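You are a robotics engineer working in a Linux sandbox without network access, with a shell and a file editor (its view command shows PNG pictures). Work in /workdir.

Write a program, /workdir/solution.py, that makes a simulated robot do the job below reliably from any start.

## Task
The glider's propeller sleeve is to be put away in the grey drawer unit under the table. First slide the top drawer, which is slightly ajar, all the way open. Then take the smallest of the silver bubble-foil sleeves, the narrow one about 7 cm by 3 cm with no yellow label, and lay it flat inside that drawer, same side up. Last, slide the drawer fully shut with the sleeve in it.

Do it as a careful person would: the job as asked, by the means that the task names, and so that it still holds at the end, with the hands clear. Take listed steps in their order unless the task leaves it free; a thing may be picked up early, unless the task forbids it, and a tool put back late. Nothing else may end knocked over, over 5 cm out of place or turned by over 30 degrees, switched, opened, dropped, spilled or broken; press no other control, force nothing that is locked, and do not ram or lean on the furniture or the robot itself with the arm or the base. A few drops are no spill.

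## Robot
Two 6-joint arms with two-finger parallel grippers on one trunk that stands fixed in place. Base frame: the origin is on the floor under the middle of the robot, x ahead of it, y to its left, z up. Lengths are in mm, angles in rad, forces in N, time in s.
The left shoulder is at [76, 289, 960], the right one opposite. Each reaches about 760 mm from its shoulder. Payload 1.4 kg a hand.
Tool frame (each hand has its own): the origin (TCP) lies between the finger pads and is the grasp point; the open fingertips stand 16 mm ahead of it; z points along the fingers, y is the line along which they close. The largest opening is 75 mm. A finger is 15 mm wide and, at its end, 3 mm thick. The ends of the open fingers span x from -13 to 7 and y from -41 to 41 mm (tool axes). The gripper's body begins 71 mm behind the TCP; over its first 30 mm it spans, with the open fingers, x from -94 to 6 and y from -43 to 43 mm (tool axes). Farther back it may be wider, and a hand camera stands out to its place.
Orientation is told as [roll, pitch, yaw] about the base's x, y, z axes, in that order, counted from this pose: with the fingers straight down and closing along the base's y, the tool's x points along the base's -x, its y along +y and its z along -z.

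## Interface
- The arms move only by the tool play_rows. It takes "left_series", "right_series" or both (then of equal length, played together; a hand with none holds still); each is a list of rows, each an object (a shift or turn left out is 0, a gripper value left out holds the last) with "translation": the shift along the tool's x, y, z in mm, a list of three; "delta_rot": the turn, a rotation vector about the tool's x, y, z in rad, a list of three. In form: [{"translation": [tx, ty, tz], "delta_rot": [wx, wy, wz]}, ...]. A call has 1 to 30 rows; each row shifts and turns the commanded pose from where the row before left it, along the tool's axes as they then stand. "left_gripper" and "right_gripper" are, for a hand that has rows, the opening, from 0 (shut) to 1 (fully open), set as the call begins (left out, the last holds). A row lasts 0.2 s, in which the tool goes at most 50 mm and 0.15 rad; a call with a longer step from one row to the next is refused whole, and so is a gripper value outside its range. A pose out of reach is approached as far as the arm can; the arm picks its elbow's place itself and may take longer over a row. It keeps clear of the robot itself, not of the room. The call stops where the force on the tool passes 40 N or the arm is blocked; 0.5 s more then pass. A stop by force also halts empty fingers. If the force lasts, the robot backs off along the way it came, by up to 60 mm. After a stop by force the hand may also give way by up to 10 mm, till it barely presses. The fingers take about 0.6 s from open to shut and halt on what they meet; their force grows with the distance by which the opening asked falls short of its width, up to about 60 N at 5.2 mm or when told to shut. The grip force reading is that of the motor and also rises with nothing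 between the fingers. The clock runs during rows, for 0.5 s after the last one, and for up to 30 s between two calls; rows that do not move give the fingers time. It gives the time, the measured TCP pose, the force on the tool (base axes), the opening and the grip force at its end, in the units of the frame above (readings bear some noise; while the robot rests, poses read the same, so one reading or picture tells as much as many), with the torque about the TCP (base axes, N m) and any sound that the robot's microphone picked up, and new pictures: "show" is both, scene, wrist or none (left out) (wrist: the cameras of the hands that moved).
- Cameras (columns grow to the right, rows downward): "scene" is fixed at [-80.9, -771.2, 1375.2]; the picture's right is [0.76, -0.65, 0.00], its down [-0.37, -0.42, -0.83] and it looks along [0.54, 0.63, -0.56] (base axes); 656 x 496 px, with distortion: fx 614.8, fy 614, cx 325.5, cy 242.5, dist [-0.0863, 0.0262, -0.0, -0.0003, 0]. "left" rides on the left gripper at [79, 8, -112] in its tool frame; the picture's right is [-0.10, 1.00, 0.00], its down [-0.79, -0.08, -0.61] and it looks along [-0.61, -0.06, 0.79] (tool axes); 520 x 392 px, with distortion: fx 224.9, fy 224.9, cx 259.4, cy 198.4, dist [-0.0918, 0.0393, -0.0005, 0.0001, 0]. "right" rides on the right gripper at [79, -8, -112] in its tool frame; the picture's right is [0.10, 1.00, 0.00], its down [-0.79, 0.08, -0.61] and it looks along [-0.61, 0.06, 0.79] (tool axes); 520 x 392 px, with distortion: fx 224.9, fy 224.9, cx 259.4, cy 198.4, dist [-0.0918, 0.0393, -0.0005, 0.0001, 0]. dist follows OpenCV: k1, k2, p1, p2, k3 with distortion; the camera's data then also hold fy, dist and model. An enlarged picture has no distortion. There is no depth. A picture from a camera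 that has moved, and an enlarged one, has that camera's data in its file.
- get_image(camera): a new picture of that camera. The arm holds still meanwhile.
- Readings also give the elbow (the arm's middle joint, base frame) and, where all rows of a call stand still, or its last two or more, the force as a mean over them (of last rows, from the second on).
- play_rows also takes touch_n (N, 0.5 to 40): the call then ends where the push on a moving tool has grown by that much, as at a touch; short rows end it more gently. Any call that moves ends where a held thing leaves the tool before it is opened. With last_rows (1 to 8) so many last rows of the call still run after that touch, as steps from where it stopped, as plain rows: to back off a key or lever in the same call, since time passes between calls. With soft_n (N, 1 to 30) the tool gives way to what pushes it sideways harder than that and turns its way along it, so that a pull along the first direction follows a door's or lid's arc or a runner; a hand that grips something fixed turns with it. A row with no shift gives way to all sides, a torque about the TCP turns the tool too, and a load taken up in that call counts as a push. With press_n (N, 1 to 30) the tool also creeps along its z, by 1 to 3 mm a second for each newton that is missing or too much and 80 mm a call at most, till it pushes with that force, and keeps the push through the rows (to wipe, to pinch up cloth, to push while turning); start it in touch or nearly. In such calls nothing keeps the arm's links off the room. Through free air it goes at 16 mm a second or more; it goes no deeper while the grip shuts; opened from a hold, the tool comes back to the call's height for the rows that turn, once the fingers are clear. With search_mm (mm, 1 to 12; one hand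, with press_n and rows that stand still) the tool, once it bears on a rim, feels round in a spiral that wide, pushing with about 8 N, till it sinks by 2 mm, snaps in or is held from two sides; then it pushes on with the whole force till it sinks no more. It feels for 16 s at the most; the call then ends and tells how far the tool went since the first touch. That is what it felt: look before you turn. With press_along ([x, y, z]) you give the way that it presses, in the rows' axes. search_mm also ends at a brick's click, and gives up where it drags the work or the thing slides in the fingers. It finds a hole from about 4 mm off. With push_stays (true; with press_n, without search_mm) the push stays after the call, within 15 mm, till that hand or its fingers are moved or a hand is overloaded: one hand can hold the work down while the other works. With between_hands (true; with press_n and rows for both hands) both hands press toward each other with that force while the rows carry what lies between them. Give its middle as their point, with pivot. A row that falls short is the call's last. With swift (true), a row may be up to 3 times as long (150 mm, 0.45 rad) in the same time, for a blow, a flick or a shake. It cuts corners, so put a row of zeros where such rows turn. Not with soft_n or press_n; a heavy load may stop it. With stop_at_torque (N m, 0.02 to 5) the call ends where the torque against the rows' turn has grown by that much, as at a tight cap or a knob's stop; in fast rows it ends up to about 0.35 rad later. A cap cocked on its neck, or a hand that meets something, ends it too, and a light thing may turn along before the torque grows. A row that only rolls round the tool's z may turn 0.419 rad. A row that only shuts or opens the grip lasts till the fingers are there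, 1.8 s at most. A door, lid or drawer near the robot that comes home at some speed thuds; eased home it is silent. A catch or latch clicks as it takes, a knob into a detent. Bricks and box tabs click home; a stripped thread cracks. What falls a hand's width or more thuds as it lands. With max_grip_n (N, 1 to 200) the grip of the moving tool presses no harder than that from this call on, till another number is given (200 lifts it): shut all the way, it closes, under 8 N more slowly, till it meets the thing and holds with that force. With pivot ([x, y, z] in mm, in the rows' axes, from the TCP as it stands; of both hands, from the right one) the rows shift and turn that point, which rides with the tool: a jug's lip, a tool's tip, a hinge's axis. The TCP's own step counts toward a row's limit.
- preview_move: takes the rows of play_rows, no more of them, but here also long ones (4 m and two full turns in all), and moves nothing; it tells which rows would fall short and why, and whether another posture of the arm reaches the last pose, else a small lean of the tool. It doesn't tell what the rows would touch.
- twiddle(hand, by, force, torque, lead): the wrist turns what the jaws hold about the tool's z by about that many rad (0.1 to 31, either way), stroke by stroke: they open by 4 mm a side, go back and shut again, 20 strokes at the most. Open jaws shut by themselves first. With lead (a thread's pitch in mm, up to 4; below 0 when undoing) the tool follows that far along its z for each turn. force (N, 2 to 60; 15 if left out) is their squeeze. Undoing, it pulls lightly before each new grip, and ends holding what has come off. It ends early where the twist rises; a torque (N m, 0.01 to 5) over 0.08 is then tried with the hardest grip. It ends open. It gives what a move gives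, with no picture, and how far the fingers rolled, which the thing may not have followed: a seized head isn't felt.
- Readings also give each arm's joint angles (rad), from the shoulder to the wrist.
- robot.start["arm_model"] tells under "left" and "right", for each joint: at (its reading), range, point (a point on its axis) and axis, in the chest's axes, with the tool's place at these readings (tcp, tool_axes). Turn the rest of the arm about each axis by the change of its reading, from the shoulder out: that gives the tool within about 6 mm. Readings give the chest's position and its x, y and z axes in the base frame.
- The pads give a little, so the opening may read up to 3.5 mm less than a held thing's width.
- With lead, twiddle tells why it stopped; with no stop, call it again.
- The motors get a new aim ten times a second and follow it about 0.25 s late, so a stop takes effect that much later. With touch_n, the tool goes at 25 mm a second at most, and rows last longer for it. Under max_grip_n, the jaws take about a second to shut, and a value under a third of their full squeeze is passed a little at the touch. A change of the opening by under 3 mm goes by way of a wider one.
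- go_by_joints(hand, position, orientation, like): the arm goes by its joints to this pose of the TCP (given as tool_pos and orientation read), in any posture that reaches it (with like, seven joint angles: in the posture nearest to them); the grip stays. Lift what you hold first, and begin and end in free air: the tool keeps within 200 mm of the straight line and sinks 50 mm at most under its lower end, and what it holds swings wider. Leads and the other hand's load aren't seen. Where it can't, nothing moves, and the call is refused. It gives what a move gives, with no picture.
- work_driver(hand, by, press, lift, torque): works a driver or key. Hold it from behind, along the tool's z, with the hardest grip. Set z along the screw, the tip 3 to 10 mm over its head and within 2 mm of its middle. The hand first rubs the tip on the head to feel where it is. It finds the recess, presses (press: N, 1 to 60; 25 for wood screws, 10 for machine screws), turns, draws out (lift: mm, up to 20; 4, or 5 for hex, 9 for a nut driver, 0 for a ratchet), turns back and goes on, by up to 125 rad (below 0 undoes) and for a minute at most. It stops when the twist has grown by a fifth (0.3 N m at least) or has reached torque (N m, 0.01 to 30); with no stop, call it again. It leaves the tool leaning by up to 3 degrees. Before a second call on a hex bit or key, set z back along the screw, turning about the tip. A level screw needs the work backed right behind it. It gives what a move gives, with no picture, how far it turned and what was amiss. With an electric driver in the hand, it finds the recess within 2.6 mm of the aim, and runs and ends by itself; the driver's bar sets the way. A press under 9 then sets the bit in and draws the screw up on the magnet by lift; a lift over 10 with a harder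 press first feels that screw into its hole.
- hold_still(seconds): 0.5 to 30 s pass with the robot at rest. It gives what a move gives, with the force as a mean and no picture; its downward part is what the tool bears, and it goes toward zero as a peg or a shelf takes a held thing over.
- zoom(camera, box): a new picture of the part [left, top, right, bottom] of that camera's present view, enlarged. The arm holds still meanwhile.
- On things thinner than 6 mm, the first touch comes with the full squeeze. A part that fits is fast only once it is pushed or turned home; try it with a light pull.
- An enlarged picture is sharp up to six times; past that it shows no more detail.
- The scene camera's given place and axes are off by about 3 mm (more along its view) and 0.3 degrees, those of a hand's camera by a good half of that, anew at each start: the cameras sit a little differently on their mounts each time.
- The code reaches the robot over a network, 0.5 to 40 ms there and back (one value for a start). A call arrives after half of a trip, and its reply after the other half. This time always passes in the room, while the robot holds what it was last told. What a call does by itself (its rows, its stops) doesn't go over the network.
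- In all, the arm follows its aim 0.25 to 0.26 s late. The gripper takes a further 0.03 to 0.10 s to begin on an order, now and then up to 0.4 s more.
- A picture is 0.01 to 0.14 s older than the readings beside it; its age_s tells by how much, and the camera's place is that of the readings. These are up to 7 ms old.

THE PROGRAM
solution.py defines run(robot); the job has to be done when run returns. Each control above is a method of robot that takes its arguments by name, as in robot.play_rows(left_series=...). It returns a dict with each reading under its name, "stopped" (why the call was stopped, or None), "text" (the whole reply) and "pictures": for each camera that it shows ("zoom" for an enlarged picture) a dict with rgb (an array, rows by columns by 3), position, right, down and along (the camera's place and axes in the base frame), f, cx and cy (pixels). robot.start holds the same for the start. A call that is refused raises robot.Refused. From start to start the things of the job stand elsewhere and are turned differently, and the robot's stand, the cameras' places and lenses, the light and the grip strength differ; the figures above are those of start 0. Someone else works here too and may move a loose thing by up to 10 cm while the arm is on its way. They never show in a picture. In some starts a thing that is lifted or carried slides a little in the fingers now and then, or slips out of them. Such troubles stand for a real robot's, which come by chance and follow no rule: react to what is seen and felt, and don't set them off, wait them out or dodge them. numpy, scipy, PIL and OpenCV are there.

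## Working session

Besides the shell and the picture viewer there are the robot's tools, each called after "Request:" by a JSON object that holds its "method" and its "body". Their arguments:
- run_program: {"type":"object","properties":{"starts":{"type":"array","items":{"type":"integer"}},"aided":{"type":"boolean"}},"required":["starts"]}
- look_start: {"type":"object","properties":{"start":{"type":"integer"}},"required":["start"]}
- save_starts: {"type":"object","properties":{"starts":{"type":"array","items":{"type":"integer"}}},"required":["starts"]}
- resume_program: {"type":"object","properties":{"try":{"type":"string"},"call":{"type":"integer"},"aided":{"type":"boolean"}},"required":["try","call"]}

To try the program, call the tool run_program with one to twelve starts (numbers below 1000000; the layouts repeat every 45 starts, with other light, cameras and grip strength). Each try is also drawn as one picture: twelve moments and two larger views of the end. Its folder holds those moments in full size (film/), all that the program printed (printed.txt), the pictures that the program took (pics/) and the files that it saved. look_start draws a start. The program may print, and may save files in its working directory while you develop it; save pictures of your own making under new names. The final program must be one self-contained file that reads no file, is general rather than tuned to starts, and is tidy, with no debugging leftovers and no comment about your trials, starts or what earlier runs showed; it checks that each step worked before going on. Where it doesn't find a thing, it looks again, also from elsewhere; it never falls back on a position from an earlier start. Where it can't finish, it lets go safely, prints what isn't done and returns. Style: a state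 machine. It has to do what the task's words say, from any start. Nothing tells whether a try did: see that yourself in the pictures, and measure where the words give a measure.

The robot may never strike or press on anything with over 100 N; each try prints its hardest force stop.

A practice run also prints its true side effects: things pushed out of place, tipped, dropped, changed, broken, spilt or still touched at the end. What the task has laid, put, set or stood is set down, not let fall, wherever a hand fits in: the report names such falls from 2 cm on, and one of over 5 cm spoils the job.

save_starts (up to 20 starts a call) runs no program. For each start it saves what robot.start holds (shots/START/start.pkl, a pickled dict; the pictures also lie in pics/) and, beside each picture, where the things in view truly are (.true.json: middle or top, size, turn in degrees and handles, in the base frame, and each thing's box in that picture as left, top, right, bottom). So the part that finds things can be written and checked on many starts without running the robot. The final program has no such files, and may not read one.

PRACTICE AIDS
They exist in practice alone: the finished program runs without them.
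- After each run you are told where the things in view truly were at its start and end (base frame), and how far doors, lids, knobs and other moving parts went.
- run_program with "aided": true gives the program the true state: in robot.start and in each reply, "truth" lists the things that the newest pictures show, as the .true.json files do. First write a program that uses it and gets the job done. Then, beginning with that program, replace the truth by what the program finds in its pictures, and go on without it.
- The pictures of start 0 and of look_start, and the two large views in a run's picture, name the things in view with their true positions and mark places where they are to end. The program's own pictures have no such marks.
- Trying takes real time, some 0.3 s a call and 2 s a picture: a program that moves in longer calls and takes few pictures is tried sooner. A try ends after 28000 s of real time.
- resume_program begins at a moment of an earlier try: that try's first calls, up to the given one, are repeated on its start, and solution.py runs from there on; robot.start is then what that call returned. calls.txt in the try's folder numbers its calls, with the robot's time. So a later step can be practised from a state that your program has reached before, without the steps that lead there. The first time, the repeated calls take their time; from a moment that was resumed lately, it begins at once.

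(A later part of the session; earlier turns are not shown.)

```bash
cd /workdir; ls; ls dev; ls runs | tail -20; wc -l dev/*.py; cat dev/p_model.py
```

```text
dev
pics
runs
shots
solution.py
start0
dbg.py
e1.py
e2.py
e3.py
e4.py
geo1.py
geo2.py
geo3.py
geo4.py
geo5.py
geo6.py
k0.py
kin.py
lib.py
mont.py
mot.py
p_model.py
p_motion.py
p_vision.py
t_desk.py
t_feas.py
util.py
002_start1
005_start0
006_start0
007_start0
009_start0
010_start21
011_start9
   16 dev/dbg.py
   38 dev/e1.py
   44 dev/e2.py
   36 dev/e3.py
   41 dev/e4.py
    9 dev/geo1.py
   28 dev/geo2.py
   15 dev/geo3.py
    9 dev/geo4.py
   14 dev/geo5.py
   11 dev/geo6.py
   34 dev/k0.py
   42 dev/kin.py
    7 dev/lib.py
   12 dev/mont.py
   38 dev/mot.py
  211 dev/p_model.py
  126 dev/p_motion.py
  111 dev/p_vision.py
   10 dev/t_desk.py
   23 dev/t_feas.py
   54 dev/util.py
  929 total
"""Put the propeller sleeve away in the top drawer under the table.

A state machine: find the table and the drawer, open the drawer, pick the sleeve up (turning it
or bringing it nearer first where no grasp reaches it), lay it in the drawer, shut the drawer.
Lengths are in mm and angles in rad.
"""
import itertools

import cv2
import numpy as np
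from scipy.spatial.transform import Rotation

HANDS = ("left", "right")
UP = np.array([0.0, 0.0, 1.0])

# The furniture, in the desk frame: the origin is on the floor under the middle of the handle of
# the shut top drawer, x points into the drawer unit, y to the left, z up.
TABLE_Z = 800.0
TABLE_FRONT, TABLE_LEFT = -32.0, 420.0
HANDLE_Z, HANDLE_HALF = 601.0, 98.0
LOWER_HANDLES_Z = (488.0, 375.0, 262.0)
PANEL_X, PANEL_Z, PANEL_HALF = (31.0, 50.0), (547.0, 657.0), 275.0
WALL_Y, WALL_TOP = 237.0, 635.0
FLOOR_Z, FLOOR_X, FLOOR_HALF = 578.0, (66.0, 524.0), 230.0
TRAVEL = 445.0
SLEEVE_LENGTH, SLEEVE_WIDTH, SLEEVE_HEIGHT = 73.0, 32.0, 9.0

# The robot.
UPPER_ARM, FOREARM, ELBOW_BEND, WRIST_LINK = 264.0, 252.2, 0.2401, 73.7
TOOL_LENGTH, TOOL_OFFSET, TIP = 166.3, 44.2, 16.0
JOINT_MIN = np.array([-2.58, -1.536, 0.035, -1.536, 0.035, -2.059])
JOINT_MAX = np.array([2.58, 2.059, 3.054, 1.536, 3.107, 2.059])
FULL_OPENING = 75.0
STAND = [((-80, -430, 798), (170, 430, 860)), ((-80, -80, 0), (80, 80, 800)),
         ((-260, -45, 860), (10, 45, 1700))]
FINGERS_DOWN = np.diag([-1.0, 1.0, -1.0])


class Trouble(Exception):
    """A step could not be done."""


# ------------------------------------------------------------------------------------ geometry

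def unit(v):
    v = np.asarray(v, float)
    return v / np.linalg.norm(v, axis=-1, keepdims=True)


def dot(a, b):
    return (a * b).sum(-1)


def level(angle):
    """The level unit vector with this heading."""
    angle = np.asarray(angle, float)
    return np.stack([np.cos(angle), np.sin(angle), np.zeros_like(angle)], -1)


def wrap(angle, period=2 * np.pi):
    return (angle + period / 2) % period - period / 2


def turn(axis, angle):
    return Rotation.from_rotvec(np.asarray(axis) * np.asarray(angle)[..., None]).as_matrix()


def attitude(heading, pitch, roll=0.0):
    """Tool axes: fingers pointing along heading, pitch below level; at roll 0 the jaws close level."""
    heading, pitch, roll = np.broadcast_arrays(heading, pitch, roll)
    z = np.cos(pitch)[..., None] * level(heading) - np.sin(pitch)[..., None] * UP
    y = level(heading + np.pi / 2)
    x = np.cross(y, z)
    c, s = np.cos(roll)[..., None], np.sin(roll)[..., None]
    return np.stack([c * x + s * y, c * y - s * x, z], -1)


def grid(*axes):
    """All combinations of the values, one flat array for each axis."""
    return [a.ravel() for a in np.meshgrid(*axes, indexing="ij")]


def degrees(first, last, step):
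    return np.radians(np.arange(first, last + 1e-6, step))


def arm_root(hand):
    return np.array([60.0, 300.0 if hand == "left" else -300.0, 960.0])


def inverse(hand, p, R):
    """Joint angles (in the right arm's signs) and the reach to spare, for tool poses."""
    x, z = R[..., 0], R[..., 2]
    wrist = p - TOOL_OFFSET * x - TOOL_LENGTH * z - arm_root(hand)
    q1 = np.arctan2(wrist[..., 1], wrist[..., 0])
    out, side = level(q1), level(q1 + np.pi / 2)
    lean = wrap(np.arctan2(dot(z, out), z[..., 2]) - 2.6) + 2.6
    link = np.sin(lean)[..., None] * out + np.cos(lean)[..., None] * UP
    r = dot(wrist, out) - 20 - WRIST_LINK * np.sin(lean)
    h = wrist[..., 2] - WRIST_LINK * np.cos(lean)
    span = np.hypot(r, h)
    bend = np.arccos(np.clip((span ** 2 - UPPER_ARM ** 2 - FOREARM ** 2) / (2 * UPPER_ARM * FOREARM), -1, 1))
    q2 = np.arctan2(r, h) - np.arctan2(FOREARM * np.sin(bend), UPPER_ARM + FOREARM * np.cos(bend))
    q3 = bend + ELBOW_BEND
    q5 = np.pi / 2 + np.arcsin(np.clip(dot(z, side), -1, 1))
    back = np.cross(side, link)
    q6 = np.arctan2(dot(np.cross(back, x), z), dot(back, x))
    return np.stack([q1, q2, q3, lean - q2 - q3, q5, q6], -1), UPPER_ARM + FOREARM - span


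def forward(hand, q):
    """Tool pose and the spheres (centres, radii) that cover the arm's links, for joint angles."""
    q1, q2, q3, q4, q5, q6 = np.moveaxis(np.asarray(q, float), -1, 0)
    out, side = level(q1), level(q1 + np.pi / 2)

    def along(lean):
        return np.sin(lean)[..., None] * out + np.cos(lean)[..., None] * UP

    shoulder = arm_root(hand) + 20 * out
    elbow = shoulder + UPPER_ARM * along(q2)
    knuckle = elbow + 60 * along(q2 + q3 - np.pi / 2)
    wrist = elbow + FOREARM * along(q2 + q3 - ELBOW_BEND)
    link = along(q2 + q3 + q4)
    pivot = wrist + WRIST_LINK * link
    back = np.cross(side, link)
    z = np.sin(q5)[..., None] * link - np.cos(q5)[..., None] * side
    x = np.cos(q6)[..., None] * back + np.sin(q6)[..., None] * np.cross(z, back)
    R = np.stack([x, np.cross(z, x), z], -1)
    spheres = [(shoulder + t * (elbow - shoulder), 36) for t in (0.2, 0.35, 0.5, 0.65, 0.8)]
    spheres += [(knuckle + t * (wrist - knuckle), 32) for t in (0.2, 0.35, 0.5, 0.65, 0.8)]
    spheres += [(elbow, 48), (knuckle, 45), (wrist, 40), (wrist + 35 * link, 38), (pivot - 55 * back, 36)]
    centres = np.stack([c for c, _ in spheres], -2)
    return pivot + TOOL_LENGTH * z + TOOL_OFFSET * x, R, centres, np.array([r for _, r in spheres], float)


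def hand_spheres(opening):
    """Spheres (x, y, z, radius in tool axes) that cover the fingers, and the rest of the hand."""
    fingers, body = [], []
    for s in (-1, 1):
        for z, thick, xs in ((16, 3, (-6, 7)), (-8, 6, (-22, 7)), (-33, 14, (-42, -18, 7))):
            fingers += [(x, s * (opening / 2 + thick), z, 0) for x in xs]
        body += [(x, s * (opening / 2 + 22), z, 0) for z, x in
                 ((-52, -62), (-52, -28), (-52, 8), (-60, -94), (-74, -94), (-74, -44), (-74, 8))]
        body += [(x, s * 43, z, 0) for x in (-94, -44, 9) for z in (-75, -93)]
    body += [(-94, 0, -62, 0), (-80, 0, -105, 20), (9, 0, -80, 0)]
    body += [(-44, 0, z, 30) for z in (-110, -135, -160, -180)]
    body += [(x, 0, -128, 7) for x in (0, 18, 36, 54, 72)] + [(91, 0, -127, 19)]
    return np.array(fingers, float), np.array(body, float)


def box_gap(points, boxes):
    """Signed distance from each point to the nearest of the boxes (low corner, high corner)."""
    gap = np.full(points.shape[:-1], 1e4)
    for low, high in boxes:
        d = np.maximum(np.subtract(low, points), np.subtract(points, high))
        outside = np.maximum(d, 0)
        gap = np.minimum(gap, np.sqrt(dot(outside, outside)) + np.minimum(d.max(-1), 0))
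    return gap


class Desk:
    """Where the table with its drawer unit stands, and what an arm has to keep clear of."""

    def __init__(self, origin, yaw):
        self.origin, self.yaw = np.array([origin[0], origin[1], 0.0]), yaw
        self.axes = turn(UP, yaw)
        self.inward = self.axes[:, 0]
        self.clutter = []

    def to_base(self, local):
        return np.asarray(local, float) @ self.axes.T + self.origin

    def to_local(self, point):
        return (np.asarray(point, float) - self.origin) @ self.axes

    def fixed_boxes(self):
        return [((TABLE_FRONT, -2500, TABLE_Z - 40), (1200, TABLE_LEFT, TABLE_Z)),
                ((-5, -2500, 680), (1200, 395, TABLE_Z - 40)),
                ((-10, 315, 0), (70, 395, 760)),
                ((PANEL_X[0], -290, 0), (600, 290, 545)),
                ((PANEL_X[1], -290, 0), (600, 290, 680)),
                ((-7, -HANDLE_HALF, 250), (31, HANDLE_HALF, 495)),
                ((-2000, 700, 0), (1200, 1400, 1000))] + self.clutter

    @staticmethod
    def drawer_boxes():
        """The top drawer, shut: panel, box front, two walls, floor with what lies on it, handle."""
        return [((PANEL_X[0], -PANEL_HALF, PANEL_Z[0]), (PANEL_X[1], PANEL_HALF, PANEL_Z[1])),
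                ((PANEL_X[1], -WALL_Y, 560), (FLOOR_X[0], WALL_Y, WALL_TOP)),
                ((PANEL_X[1], FLOOR_HALF, 560), (FLOOR_X[1], WALL_Y + 7, WALL_TOP)),
                ((PANEL_X[1], -WALL_Y - 7, 560), (FLOOR_X[1], -FLOOR_HALF, WALL_TOP)),
                ((PANEL_X[1], -WALL_Y, 555), (FLOOR_X[1], WALL_Y, FLOOR_Z)),
                ((-6, -HANDLE_HALF, HANDLE_Z - 6), (6, HANDLE_HALF, HANDLE_Z + 6))]

    def clearance(self, hand, q, opening, slid, fingers=True, other=None):
        """The least distance between the arm at q and the room, with the drawer slid out so far."""
        p, R, centres, radii = forward(hand, q)
        tips, body = hand_spheres(opening)
        spheres = np.vstack([tips, body]) if fingers else body
        points = np.concatenate([centres, p[..., None, :] + spheres[:, :3] @ np.swapaxes(R, -1, -2)], -2)
        radii = np.concatenate([radii, spheres[:, 3]])
        local = self.to_local(points)
        shift = np.asarray(slid, float)[..., None, None] * np.array([1.0, 0, 0])
        gap = np.minimum(box_gap(local, self.fixed_boxes()), box_gap(local + shift, self.drawer_boxes()))
        gap = np.minimum(gap, box_gap(points, STAND + ([other] if other else [])))
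        own = np.linalg.norm(points[..., -7:, None, :] - centres[..., None, :11, :], axis=-1) - radii[:11]
        return np.minimum((gap - radii).min(-1), (own.min(-1) - radii[-7:]).min(-1))


def joint_margin(q):
    return np.minimum(q - JOINT_MIN, JOINT_MAX - q).min(-1)
```

```bash
cd /workdir/dev; cat p_motion.py; cat p_vision.py
```

```text
# -------------------------------------------------------------------------------------- motion

def line(start, goal, step):
    """Evenly spaced joint angles from start to goal, both included."""
    return np.linspace(start, goal, int(np.ceil(np.abs(goal - start).max() / step)) + 2)


def find_route(start, goal, clearance, rng):
    """Joint-space waypoints from start to goal that keep clear: two trees grow toward each other."""
    ends = np.array([start, goal])
    at_ends = clearance(ends)

    def free(a, b, margin):
        path = line(a, b, 0.03)
        away = np.abs(path[:, None] - ends).max(-1)
        need = np.minimum(margin, (at_ends - 3 + 40 * away).min(-1))
        return bool((clearance(path) >= need).all())

    for margin in (30, 20, 12):
        if free(start, goal, margin):
            return [start, goal]
        trees = [[(start, None)], [(goal, None)]]
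        for step in range(500):
            grown, other = trees[step % 2], trees[1 - step % 2]
            aim = start + rng.random() * (goal - start) + rng.normal(size=6) * 0.55
            aim = np.clip(aim, JOINT_MIN + 0.1, JOINT_MAX - 0.1)
            aim[2] = max(aim[2], ELBOW_BEND + 0.4)
            near = min(grown, key=lambda node: np.linalg.norm(node[0] - aim))
            new = near[0] + (aim - near[0]) * min(1, 0.5 / np.linalg.norm(aim - near[0]))
            if not free(near[0], new, margin):
                continue
            grown.append((new, near))
            meet = min(other, key=lambda node: np.linalg.norm(node[0] - new))
            if not free(new, meet[0], margin):
                continue
            halves = [[], []]
            for half, node in zip(halves, (grown[-1], meet)):
                while node:
                    half.append(node[0])
                    node = node[1]
            path = halves[step % 2][::-1] + halves[1 - step % 2]
            path = [q for a, b in zip(path, path[1:]) for q in line(a, b, 0.25)[:-1]] + [goal]
            route, here = [start], 0
            while here < len(path) - 1:
                here = next(k for k in range(len(path) - 1, here, -1)
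                            if k == here + 1 or free(path[here], path[k], margin))
                route.append(path[here])
            return route
    raise Trouble("no clear way for the arm")


class Arm:
    """One arm: its readings (p, R, width) and the pose it was last told to take (aim_p, aim_R)."""

    def __init__(self, robot, hand):
        self.robot, self.hand = robot, hand
        self.read(robot.start)
        self.aim_p, self.aim_R = self.p, self.R
        self.aim_known = True
        self.opening = self.width

    def read(self, reply):
        self.reply = reply
        self.p = np.array(reply[self.hand + "_tool_pos"], float)
        self.R = Rotation.from_euler("xyz", reply[self.hand + "_orientation"]).as_matrix() @ FINGERS_DOWN
        self.width = reply[self.hand + "_grip_width"]
        self.force = np.array(reply[self.hand + "_ft_force"], float)

    def joints(self):
        return inverse(self.hand, self.aim_p, self.aim_R)[0]

    def play(self, rows, opening=None, **options):
        """Play the rows; False if the robot stopped or fell short."""
        if opening is not None:
            self.opening = opening
            options[self.hand + "_gripper"] = float(np.clip(opening / FULL_OPENING, 0, 1))
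        self.read(self.robot.play_rows(**{self.hand + "_series": rows}, **options))
        return not self.reply["stopped"] and "out of reach" not in self.reply["text"]

    def follow(self, poses, speed=35.0, **options):
        """Go through the poses on straight lines, speed mm a row at most; False if stopped."""
        rows, p, R = [], self.aim_p, self.aim_R
        for goal_p, goal_R in poses:
            twist = Rotation.from_matrix(R.T @ goal_R).as_rotvec()
            count = max(1, int(np.ceil(max(np.linalg.norm(goal_p - p) / speed, np.linalg.norm(twist) / 0.13))))
            for _ in range(count):
                rows.append({"translation": (R.T @ (goal_p - p) / count).tolist(),
                             "delta_rot": (twist / count).tolist()})
                R = R @ Rotation.from_rotvec(twist / count).as_matrix()
            p, R = goal_p, goal_R
        self.aim_p, self.aim_R = p, R
        for first in range(0, len(rows), 30):
            if not self.play(rows[first:first + 30], **options):
                self.lose_aim()
                return False
        return True

    def lose_aim(self):
        self.aim_p, self.aim_R, self.aim_known = self.p, self.R, False

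    def shift(self, by, speed=35.0, **options):
        return self.follow([(self.aim_p + by, self.aim_R)], speed, **options)

    def grip(self, opening, rows=1, **options):
        return self.follow([(self.aim_p, self.aim_R)] * rows, opening=opening, **options)

    def restate_aim(self):
        """After a stop, tell the arm the pose it stands in, so that rows count from a known one."""
        if not self.aim_known:
            angles = Rotation.from_matrix(self.aim_R @ FINGERS_DOWN).as_euler("xyz")
            self.read(self.robot.go_by_joints(hand=self.hand, position=self.aim_p.tolist(),
                                              orientation=angles.tolist()))
            self.aim_known = True

    def travel(self, route, opening=None):
        """Follow joint-space waypoints; False if stopped."""
        path = np.vstack([line(a, b, 0.02)[1:] for a, b in zip(route, route[1:])])
        p, R = forward(self.hand, path)[:2]
        poses, last_p, last_q = [], self.aim_p, route[0]
        for k, q in enumerate(path):
            if k == len(path) - 1 or np.linalg.norm(p[k] - last_p) > 28 or np.abs(q - last_q).max() > 0.09:
                poses.append((p[k], R[k]))
                last_p, last_q = p[k], q
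        return self.follow(poses, 48.0, opening=opening)


# -------------------------------------------------------------------------------------- vision

def project(picture, points):
    """Pixel places of base-frame points; nan for those behind the camera or far out of view."""
    ray = np.asarray(points, float) - picture["position"]
    depth = ray @ picture["along"]
    depth = np.where(depth > 5, depth, np.nan)
    x, y = ray @ picture["right"] / depth, ray @ picture["down"] / depth
    r2 = np.where(x * x + y * y < 3, x * x + y * y, np.nan)
    k1, k2, p1, p2, k3 = picture.get("dist", np.zeros(5))
    gain = 1 + r2 * (k1 + r2 * (k2 + r2 * k3))
    u = x * gain + 2 * p1 * x * y + p2 * (r2 + 2 * x * x)
    v = y * gain + 2 * p2 * x * y + p1 * (r2 + 2 * y * y)
    return np.stack([picture["f"] * u + picture["cx"], picture.get("fy", picture["f"]) * v + picture["cy"]], -1)


def sample(picture, points, image=None):
    """The picture's values at a 2-D array of points, and which of the points are in view."""
    image = picture["rgb"].astype(np.float32) if image is None else image
    uv = np.nan_to_num(project(picture, points), nan=-9).astype(np.float32)
    seen = (uv >= 0).all(-1) & (uv[..., 0] <= image.shape[1] - 1) & (uv[..., 1] <= image.shape[0] - 1)
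    if "blind" in picture:
        seen &= cv2.remap(picture["blind"], uv[..., 0], uv[..., 1], cv2.INTER_NEAREST) == 0
    return cv2.remap(image, uv[..., 0], uv[..., 1], cv2.INTER_LINEAR), seen


def plane(xs, ys, z):
    """A map of points on a level plane: x runs down the rows, y along the columns."""
    x, y = np.meshgrid(xs, ys, indexing="ij")
    return np.stack([x, y, np.full_like(x, z, dtype=float)], -1)


def yellowness(rgb):
    return np.maximum(np.minimum(rgb[..., 0], 1.35 * rgb[..., 1]) - rgb[..., 2], 0).astype(np.float32)


def find_corner(picture):
    """The front left corner of the cardboard-covered table top, roughly: (Desk, strength)."""
    yellow = yellowness(picture["rgb"].astype(np.float32))
    yellow = np.clip(yellow / np.percentile(yellow, 90), 0.35, 1)
    xs, ys = np.arange(200, 1300, 8.0), np.arange(-900, 900, 8.0)
    best = (0.0, None)
    for yaw in degrees(-75, 75, 2.5):
        axes = turn(UP, yaw)
        value, seen = sample(picture, plane(xs, ys, TABLE_Z) @ axes.T, yellow)

        def mean(rows, columns):
            """Mean over a rectangle whose place is counted in cells from each cell."""
            def total(a):
                sums = cv2.integral(np.pad(a.astype(np.float32), 80))
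                i, j = np.ogrid[80:80 + len(xs), 80:80 + len(ys)]
                return (sums[i + rows[1], j + columns[1]] - sums[i + rows[0], j + columns[1]]
                        - sums[i + rows[1], j + columns[0]] + sums[i + rows[0], j + columns[0]])
            count = total(seen)
            return np.where(count > 20, total(value * seen) / np.maximum(count, 1), np.nan)

        front = mean((0, 4), (-70, 0)) - mean((-4, 0), (-70, 0))
        left = mean((0, 32), (-4, 0)) - mean((0, 32), (0, 4))
        inside = mean((0, 32), (-60, 0)) - mean((-24, -8), (-60, 0))
        score = np.nan_to_num(np.maximum(front, 0) * np.maximum(left, 0) * np.maximum(inside, 0))
        i, j = np.unravel_index(score.argmax(), score.shape)
        if score[i, j] > best[0]:
            origin = axes @ [xs[i] - 4 - TABLE_FRONT, ys[j] - 4 - TABLE_LEFT, 0]
            best = (score[i, j], Desk(origin, yaw))
    return best[1], best[0]


def edge_points(picture, points):
    """Along each row of points, which runs off the table top: the column where the top ends."""
    rgb, seen = sample(picture, points)
    bright = cv2.GaussianBlur(np.log(rgb[..., 0] + rgb[..., 1] + 20), (0, 0), 1.2)
    drop = bright[:, :-4] - bright[:, 4:]
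    yellow = yellowness(rgb)[:, :-4]
    drop *= (yellow > 0.55 * np.median(yellow[:, :10])) & seen[:, :-4] & seen[:, 4:]
    strong = drop > np.maximum(0.6 * drop.max(1, keepdims=True), 0.08)
    peak = strong & (drop >= np.roll(drop, 1, 1)) & (drop >= np.roll(drop, -1, 1))
    rows = np.flatnonzero(peak.any(1))
    return rows, peak.argmax(1)[rows] + 2.0


def consensus_line(t, s, slopes):
    """The line s = a + b t that the most points lie on: a, b and how many do."""
    if len(t) < 8:
        return 0.0, 0.0, 0
    rest = s - slopes[:, None] * t
    near = np.abs(rest[:, :, None] - rest[:, None, :]) < 2.5
    i, j = np.unravel_index(near.sum(-1).argmax(), rest.shape)
    on = near[i, j]
    b, a = np.polyfit(t[on], s[on], 1) if len(slopes) > 1 else (slopes[0], rest[0, on].mean())
    return a, b, int(on.sum())


def find_desk(picture):
    """The desk frame from the table top's front and left edges, or None."""
    desk, strength = find_corner(picture)
    if strength < 0.004:
        return None
    for reach in (45, 20):
        across = np.arange(-reach, reach + 1.0)
        along = np.arange(TABLE_LEFT - 900, TABLE_LEFT - 15, 6.0)
        rows, at = edge_points(picture, desk.to_base(plane(TABLE_FRONT - across, along, TABLE_Z).swapaxes(0, 1)))
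        shift, slope, front_count = consensus_line(along[rows], reach - at, np.linspace(-0.08, 0.08, 65))
        yaw = desk.yaw - np.arctan(slope)
        desk = Desk(desk.to_base([TABLE_FRONT + shift, 0, 0]) - TABLE_FRONT * level(yaw), yaw)
        along = np.arange(TABLE_FRONT + 10, TABLE_FRONT + 280, 4.0)
        rows, at = edge_points(picture, desk.to_base(plane(along, TABLE_LEFT + across, TABLE_Z)))
        shift, _, left_count = consensus_line(along[rows], at - reach, np.zeros(1))
        desk = Desk(desk.to_base([0, shift, 0]), yaw)
    return desk if front_count >= 35 and left_count >= 15 else None
```

```bash
cd /workdir/dev; cat lib.py util.py dbg.py mont.py t_desk.py t_feas.py; nproc; free -g
```

```text
import os
_here=os.path.dirname(os.path.abspath(__file__))
for _f in ('p_model','p_motion','p_vision','p_plan'):
    if os.path.exists(f'{_here}/{_f}.py'): exec(compile(open(f'{_here}/{_f}.py').read(),f'{_here}/{_f}.py','exec'))
from util import load,pic,Image,json,pickle
def desk_of(s):
    d,R,o,S,T=load(s%45); return Desk(o+40*R[:,0],np.arctan2(R[1,0],R[0,0])),np.array(S['centre']),np.radians(S['yaw']+11)
import pickle, json, numpy as np, cv2
from PIL import Image
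np.set_printoptions(precision=1, suppress=True, linewidth=160)
def load(s):
    d=pickle.load(open(f'/workdir/shots/{s}/start.pkl','rb'))
    T={}
    for c in ['left','right','scene']:
        for th in json.load(open(f'/workdir/shots/{s}/pics/000_{c}.true.json'))['things']: T[th['name']]=th
    D=T['top table drawer unit drawer']; S=T['padded propeller sleeve']
    a=-np.array(D['axis']); yaw=np.radians(round(np.degrees(np.arctan2(a[1],a[0]))))
    R=np.array([[np.cos(yaw),-np.sin(yaw),0],[np.sin(yaw),np.cos(yaw),0],[0,0,1]])
    o=np.array(D['handles'][0]); o[2]=0
    return d,R,o,S,T
def proj(c,P):
    P=np.asarray(P,float)-np.asarray(c['position'])
    x=P@np.asarray(c['right']); y=P@np.asarray(c['down']); z=P@np.asarray(c['along'])
    x=x/z;y=y/z
    k=c.get('dist')
    if k is not None:
        r2=x*x+y*y; g=1+k[0]*r2+k[1]*r2*r2+k[4]*r2**3
        x,y=x*g+2*k[2]*x*y+k[3]*(r2+2*x*x), y*g+k[2]*(r2+2*y*y)+2*k[3]*x*y
    return np.stack([c['f']*x+c['cx'],c.get('fy',c['f'])*y+c['cy']],-1)
def ray(c,uv):
    K=np.array([[c['f'],0,c['cx']],[0,c.get('fy',c['f']),c['cy']],[0,0,1.]])
    k=c.get('dist'); k=np.zeros(5) if k is None else np.asarray(k,float)
    n=cv2.undistortPoints(np.asarray(uv,float).reshape(-1,1,2),K,k).reshape(-1,2)
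    return n[:,:1]*np.asarray(c['right'])+n[:,1:]*np.asarray(c['down'])+np.asarray(c['along'])
def hit(c,uv,z):
    r=ray(c,uv); p=np.asarray(c['position'])
    return p+r*((z-p[2])/r[:,2:])
def rectify(c,O,U,V,w,h,img=None):
    j,i=np.meshgrid(np.arange(w),np.arange(h))
    P=O+j[...,None]*U+i[...,None]*V
    uv=proj(c,P).astype(np.float32)
    return cv2.remap(c['rgb'] if img is None else img,uv[...,0],uv[...,1],cv2.INTER_CUBIC)
def grid(im,x0,dx,y0,dy,step=50):
    im=im.copy(); h,w=im.shape[:2]
    for v in range(-3000,3000,step):
        j=int(round((v-x0)/dx))
        if 0<=j<w: cv2.line(im,(j,0),(j,8),(0,255,255)); cv2.putText(im,str(v),(j-12,20),0,0.35,(0,255,255)); im[::6,j]=(0,255,255)
        i=int(round((v-y0)/dy))
        if 0<=i<h: cv2.line(im,(0,i),(8,i),(0,255,255)); cv2.putText(im,str(v),(10,i+4),0,0.35,(0,255,255)); im[i,::6]=(0,255,255)
    return im
def pic(f):
    c=json.load(open(f[:-3]+'json')); c['rgb']=np.array(Image.open(f).convert('RGB')); return c
def wire(im,c,lo,hi,R=np.eye(3),o=np.zeros(3),col=(255,0,0),sc=1):
    import itertools
    C=np.array(list(itertools.product(*zip(lo,hi))),float)
    for i in range(8):
        for j in range(i):
            if bin(i^j).count('1')==1:
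                P=np.linspace(C[i],C[j],12)@R.T+o
                uv=(proj(c,P)+0.5)*sc-0.5
                cv2.polylines(im,[np.round(uv*16).astype(np.int32)],False,col,1,cv2.LINE_AA,4)

np.set_printoptions(precision=1,suppress=True,linewidth=200)
def log(a,tag):
    r=a.reply; h=a.hand
    extra=[l[:260] for l in r['text'].split('\n') if not l.startswith(('left_','right_','chest','time_s','truth')) and 'allow a turn' not in l]
    print(f"{tag} {h[0]} t={r['time_s']} p={a.p} err={a.p-a.aim_p} rot={Rotation.from_matrix(a.R@a.aim_R.T).as_rotvec()*57.3} F={a.force} w={a.width} gf={r[h+'_finger_force']} {extra if extra else ''}")
def truth(r,name):
    for t in r.get('truth',[]):
        if t['name']==name: return t
def true_sleeve(robot):
    t=truth(robot.get_image(camera='scene'),'padded propeller sleeve')
    print('   SLEEVE',t['centre'],t['yaw'],'tilt',t['tilt'],t['foot_top_z'])
    return np.array(t['centre']),np.radians(t['yaw'])
def true_desk(robot):
    t=truth(robot.start,'top table drawer unit drawer'); a=-np.array(t['axis']); yaw=np.radians(round(np.degrees(np.arctan2(a[1],a[0]))))
    return Desk(np.array(t['handles'][0])+t['now']*level(yaw),yaw)
import sys,glob
from PIL import Image, ImageDraw
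run=sys.argv[1]; cols=int(sys.argv[2]); names=sys.argv[3:]
fs=[f for n in names for f in sorted(glob.glob(f'/workdir/runs/{run}*/pics/{n}*.png') if '/' not in n else glob.glob(f'/workdir/runs/{run}*/{n}*.png'))]
w,h=(400,302)
import os
if os.environ.get('BIG'): w,h=520,392
W=Image.new('RGB',(w*cols,h*((len(fs)+cols-1)//cols)))
for i,f in enumerate(fs):
    im=Image.open(f).convert('RGB').resize((w,h),Image.LANCZOS).point(lambda v:255*(v/255)**0.8); ImageDraw.Draw(im).text((3,3),f.split('/')[3][:14]+' '+f.split('/')[-1],fill=(0,255,255))
    W.paste(im,((i%cols)*w,(i//cols)*h))
W.save('/tmp/a.png')
from lib import *
import time,sys
E=[]
for s in range(65):
    D,c,yaw=desk_of(s); P=load(s)[0]['pictures']['scene']; t=time.time()
    d0,st=find_corner(P); d=find_desk(P)
    if d is None: print(s,'NONE',round(st,4),D.to_local(d0.origin)); continue
    e=np.r_[D.to_local(d.origin)[:2],np.degrees(d.yaw-D.yaw)]; E.append(e)
    print(s,round(st,3),e,end=' | ' if s%4<3 else '\n')
E=np.array(E); print('\n',np.median(E,0),E.std(0),time.time()-t)
from util import *
from p_model import *
import time
def desk_of(s):
    d,R,o,S,T=load(s); return Desk(o+40*R[:,0],np.arctan2(R[1,0],R[0,0])),np.array(S['centre']),np.radians(S['yaw'])
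if __name__=='__main__':
  q=np.array([0.3,0.5,1.5,0.4,1.2,0.7]); p,R,_,_=forward('left',q); print(inverse('left',p,R))
  for s in range(45):
    D,c,yaw=desk_of(s); line=f'{s:2d} '
    for hand in HANDS:
        m,flip,pitch,off=grid(degrees(-50,50,5),[0,np.pi],degrees(14,126,4),[-16,-8,0,8,16])
        R=attitude(yaw+m+flip,pitch)
        tip=np.array([c[0],c[1],800])+off[:,None]*level(yaw)
        low=np.where(pitch<np.pi/2,7,-6)
        p=tip-TIP*R[...,2]-low[:,None]*R[...,0]
        q,sl=inverse(hand,p,R)
        ok=(sl>4)&(joint_margin(q)>0.05)
        cl=np.full(len(p),-99.); cl[ok]=D.clearance(hand,q[ok],60,445,fingers=False)
        ok&=cl>12
        if not ok.any(): line+=f'| {hand} none'.ljust(60); continue
        cost=np.abs(m)*57+np.abs(pitch-np.pi/2)*57*0.1+np.abs(off)*0.3; cost[~ok]=1e9; i=cost.argmin()
        line+=f'| {hand} mis {np.degrees(m[i]):.0f} pitch {np.degrees(pitch[i]):.0f} off {off[i]} slack {sl[i]:.0f} cl {cl[i]:.0f}'.ljust(60)
    print(line)
2
               total        used        free      shared  buff/cache   available
Mem:               3           0           3           0           0           3
Swap:              0           0           0
```

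```bash
cd /workdir/dev; cat e1.py e4.py; cat ../runs/005*/printed.txt | cut -c1-260 | head -40; ls ../runs/005*/pics | head -30
```

```text
def run(robot):
    A=Arm(robot,'right'); B=Arm(robot,'left')
    B.goj([300,400,1000],rpy2R([0,-0.3,0.3]))
    c=robot.start['pictures']['scene']
    def snap():
        q=A.p-110*A.R[:,2]-20*A.R[:,0]-c['position']; u=c['cx']+c['f']*(q@c['right'])/(q@c['along']); v=c['cy']+c['f']*(q@c['down'])/(q@c['along'])
        robot.zoom(camera='scene',box=[max(0,int(u-150)),max(0,int(v-150)),min(656,int(u+150)),min(496,int(v+150))]); print('SNAP',A.p.tolist(),A.R.tolist())
    p=np.array([480,-400,900.]); v=unit(p-c['position'])
    z=frame(v,[0.3,-1,-0.6])[:,0]
    for x in (np.cross(v,z),-np.cross(v,z),-v,v):
        R=frame(z,x); q,sl,_=ik('right',p,R); print(q,sl)
        if (q>LO).all() and (q<HI).all():
            try: A.goj(p,R); A.still(0.5); snap()
            except robot.Refused as e: print(e)
    A.goj([400,-200,900],rpy2R([0,-0.5,0]))
    h=np.array([602,-140,601.]); a=np.radians(45); z=np.array([np.cos(a),0,-np.sin(a)])
    R=frame(z,[0,-1,0])
    A.goj(h-100*z,R); A.still(0.5,show='both')
    A.move([(h-4*z,R)],mm=10,show='both'); print(drawer_now(A.r))
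    A.still(0,max_grip_n=30)
    A.move([(A.cp+[-180,0,0],R)],mm=15,show='scene'); print(drawer_now(A.r))
    A.still(0.4)
    A.move([(A.cp-30*z,R)],show='both')
    A.move([(A.cp+[0,0,120],R)],show='both')
    R=frame([0,0,-1],[0,-1,0])
    x0=602-175+75
    A.move([(np.array([x0,-140,740]),R)],grip=0,show='both')
    A.move([(np.array([x0,-140,650]),R)],show='both',touch_n=10)
    for k in range(6):
        a=np.radians(4*(k+1)); R=frame([-np.sin(a),0,-np.cos(a)],[0,-1,0])
        A.move([(A.cp+[-47,0,0],R)],mm=12,show='scene'); print(drawer_now(A.r))
    A.still(n=3)
    A.move([(A.cp+[30,0,30],R)],show='both')
    A.move([(A.cp+[50,0,80],R)],show='both')
    A.move([(np.array([420,-140,790]),rpy2R([0,0.3,0]))],grip=1,show='both')
    robot.zoom(camera='scene',box=[150,230,550,496])
    A.move([(np.array([420,-140,850]),rpy2R([0,0.3,0]))],grip=1,show='both')
    print(A.r['truth'])
def run(robot):
    D=true_desk(robot); A=Arm(robot,'left'); B=Arm(robot,'right'); rng=np.random.default_rng(0)
    def go(a,p,R,opening=None):
        a.restate_aim()
        q,sl=inverse(a.hand,p,R)
        a.travel(find_route(a.joints(),q,lambda q:D.clearance(a.hand,q,75,40),rng),opening)
    def park(a):
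        p,R=forward(a.hand,np.array([0.0,-0.6,2.3,1.2,1.57,0]))[:2]; go(a,p,R)
    park(A); park(B)
    def tcp(tip,R,w=0):
        tips=np.array([(x,s*(w/2+3),16) for x in (-6,7) for s in (-1,1)])@R.T
        return tip-TIP*R[:,2]-UP*(tips[:,2].min()-TIP*R[2,2])
    def sl():
        t=truth(robot.get_image(camera='scene'),'padded propeller sleeve')
        return np.array(t['centre']),np.radians(t['yaw']+11),f"{t['centre']} {t['yaw']+11} tilt {t['tilt']} {t['foot_top_z']}"
    def down(g,R):
        A.follow([(g-6*UP,R)],8)
        for k in range(6):
            z=A.p[2]; A.shift(-5*UP)
            if z-A.p[2]<1.5: break
        return f'k{k} dz{A.p[2]-g[2]:.1f} dxy{A.p[:2]-g[:2]}'
    trials=[(20,46,0),(45,44,0),(-45,44,0),(55,44,0),(-55,44,0),(65,44,0),(0,16,0),(30,16,0),(-40,16,0),(0,16,-18),(45,22,0),(0,46,0)]
    home=D.to_base([TABLE_FRONT+55,260,800]); az=np.arctan2(home[1]-300,home[0]-60)
    c,yaw,txt=sl()
    for i,(mis,pitch,off) in enumerate(trials):
        h=az+wrap(yaw-np.radians(mis)-az,np.pi); R=attitude(h,np.radians(pitch))
        ax=level(h+np.radians(mis))
        g=tcp(np.array([c[0],c[1],800])+off*ax+(4 if pitch>30 else 9)*level(h),R)
        q,s=inverse('left',g,R); cl=D.clearance('left',q,75,40,fingers=False)
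        print(f'T mis{mis} p{pitch} off{off} head{np.degrees(h):.0f} slack{s:.0f} cl{cl:.0f} | before {txt}')
        if s<0 or cl<4: continue
        go(A,g+[0,0,30],R,75)
        d=down(g,R)
        A.grip(0,max_grip_n=10,show='wrist'); w=A.width; t1=sl()[2]
        A.follow([(g+30*UP,R)],10); c2,yaw2,t2=sl()
        print(f'   {d} w{w} -> {t1} | lifted w{A.width} {t2}')
        if c2[2]>810 and i+1<len(trials):
            want=az+np.radians(trials[i+1][0])*0.5; dh=wrap(want-yaw2,np.pi); dh=np.clip(h+dh,az-0.6,az+0.6)-h
            R=attitude(h+dh,np.radians(pitch)); g=tcp(home,R)
            A.follow([(g+30*UP,R)],20)
        d=down(g,R); A.grip(60); A.follow([(g+40*UP,R)],10); c,yaw,txt=sl()
still time_s: 0.9 | left_tool_pos: [320.4, 89.9, 965.9] | left_orientation: [-0.008, 0.0, -0.005] | left_ft_force: [0.8, -0.5, -0.3] | left_mean force: [-0.06, 0.05, -0.24] | left_moment: [0.01, 0.03, 0.0] | left_grip_width: 75.0 | left_finger_force: 0.0 | lef
x-30 time_s: 1.7 | left_tool_pos: [320.4, 89.9, 965.9] | left_orientation: [-0.008, 0.0, -0.005] | left_ft_force: [0.6, 0.6, -1.1] | left_moment: [0.0, -0.02, 0.03] | left_grip_width: 75.0 | left_finger_force: 0.1 | left_joint angles: [0.6, 0.374, 0.0, 1.435, 
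x-30 time_s: 2.6 | left_tool_pos: [320.5, 90.0, 965.8] | left_orientation: [-0.008, 0.0, -0.004] | left_ft_force: [-0.7, 0.6, -0.4] | left_moment: [-0.01, 0.01, 0.0] | left_grip_width: 75.0 | left_finger_force: 0.0 | left_joint angles: [0.6, 0.374, 0.0, 1.435,
x-30 time_s: 3.4 | left_tool_pos: [320.4, 89.9, 965.9] | left_orientation: [-0.008, 0.0, -0.005] | left_ft_force: [0.4, 0.7, 0.1] | left_moment: [-0.03, 0.02, -0.01] | left_grip_width: 75.0 | left_finger_force: 0.1 | left_joint angles: [0.6, 0.374, 0.0, 1.435,
still time_s: 4.3 | left_tool_pos: [320.4, 89.9, 965.9] | left_orientation: [-0.008, 0.0, -0.005] | left_ft_force: [0.0, -0.7, 0.2] | left_mean force: [-0.39, 0.09, -0.02] | left_moment: [-0.02, -0.01, 0.01] | left_grip_width: 75.0 | left_finger_force: 0.1 | l
z1 time_s: 5.1 | left_tool_pos: [320.4, 89.9, 965.9] | left_orientation: [-0.008, 0.0, -0.005] | left_ft_force: [0.2, -0.5, 0.0] | left_moment: [0.02, 0.01, -0.01] | left_grip_width: 75.0 | left_finger_force: 0.0 | left_joint angles: [0.6, 0.374, 0.0, 1.435, 1
z1 time_s: 5.8 | left_tool_pos: [320.4, 89.9, 965.9] | left_orientation: [-0.008, 0.0, -0.005] | left_ft_force: [0.3, 0.2, 0.8] | left_moment: [0.01, 0.0, -0.02] | left_grip_width: 75.0 | left_finger_force: 0.0 | left_joint angles: [0.6, 0.374, 0.0, 1.435, 1.3
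z1 time_s: 6.6 | left_tool_pos: [320.4, 89.9, 965.9] | left_orientation: [-0.008, 0.0, -0.005] | left_ft_force: [-0.3, 0.0, 0.7] | left_moment: [0.05, -0.01, 0.0] | left_grip_width: 75.0 | left_finger_force: 0.0 | left_joint angles: [0.6, 0.374, 0.0, 1.435, 1.
z1 time_s: 7.3 | left_tool_pos: [320.4, 89.9, 965.9] | left_orientation: [-0.008, 0.0, -0.005] | left_ft_force: [-1.0, 0.3, -0.1] | left_moment: [0.01, 0.0, 0.01] | left_grip_width: 75.0 | left_finger_force: 0.0 | left_joint angles: [0.6, 0.374, 0.0, 1.435, 1.
prev right hand would fall short: row 1 (row 1: joint 4 at its end (1 is at the shoulder); short by 601.0 mm and 0.0 rad; no clear posture reaches the last pose from here)
prev every row is in reach
prev right hand would fall short: row 1 (row 1: joint 4 at its end (1 is at the shoulder); short by 51.0 mm and 0.0 rad; no clear posture reaches the last pose from here; it does with the tool turned by [-0.262, 0.0, 0.0] rad about the base axes)
dict_keys(['stopped', 'text', 'every row is in reach', 'truth', 'pictures'])
dict_keys(['stopped', 'text', '1.76 times; it has an f, cx and cy of its own', 'truth', 'pictures']) {'position': array([ -80.9, -771.2, 1375.2]), 'right': array([ 0.7567, -0.6537,  0.    ]), 'down': array([-0.3655, -0.423 , -0.8291]), 'along': array([ 0.542 ,
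goby time_s: 8.8 | left_tool_pos: [320.4, 90.0, 965.9] | left_orientation: [-0.008, 0.0, -0.005] | left_ft_force: [-0.2, 0.8, -0.4] | left_moment: [0.0, -0.02, 0.01] | left_grip_width: 75.0 | left_finger_force: 0.0 | left_joint angles: [0.6, 0.374, 0.0, 1.435,
still time_s: 10.1 | left_tool_pos: [320.4, 89.9, 965.9] | left_orientation: [-0.008, 0.0, -0.005] | left_ft_force: [0.4, 0.0, 0.9] | left_mean force: [-0.24, 0.14, -0.16] | left_moment: [-0.02, -0.02, 0.01] | left_grip_width: 75.0 | left_finger_force: 0.1 | l
dict_keys(['stopped', 'text', '1.90 times; it has an f, cx and cy of its own', 'truth', 'pictures']) {'position': array([ 305.6, -294.8,  959.8]), 'right': array([-0.3769,  0.925 , -0.0464]), 'down': array([0.3616, 0.1931, 0.9121]), 'along': array([ 0.8527,  0
['Refused', '__class__', '__delattr__', '__dict__', '__dir__', '__doc__', '__eq__', '__firstlineno__', '__format__', '__ge__', '__getattr__', '__getattribute__', '__getstate__', '__gt__', '__hash__', '__init__', '__init_subclass__', '__le__', '__lt__', '__modu
000_left.json
000_left.png
000_right.json
000_right.png
000_scene.json
000_scene.png
015_zoom.json
015_zoom.png
017_right.json
017_right.png
017_scene.json
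017_scene.png
018_zoom.json
018_zoom.png
```

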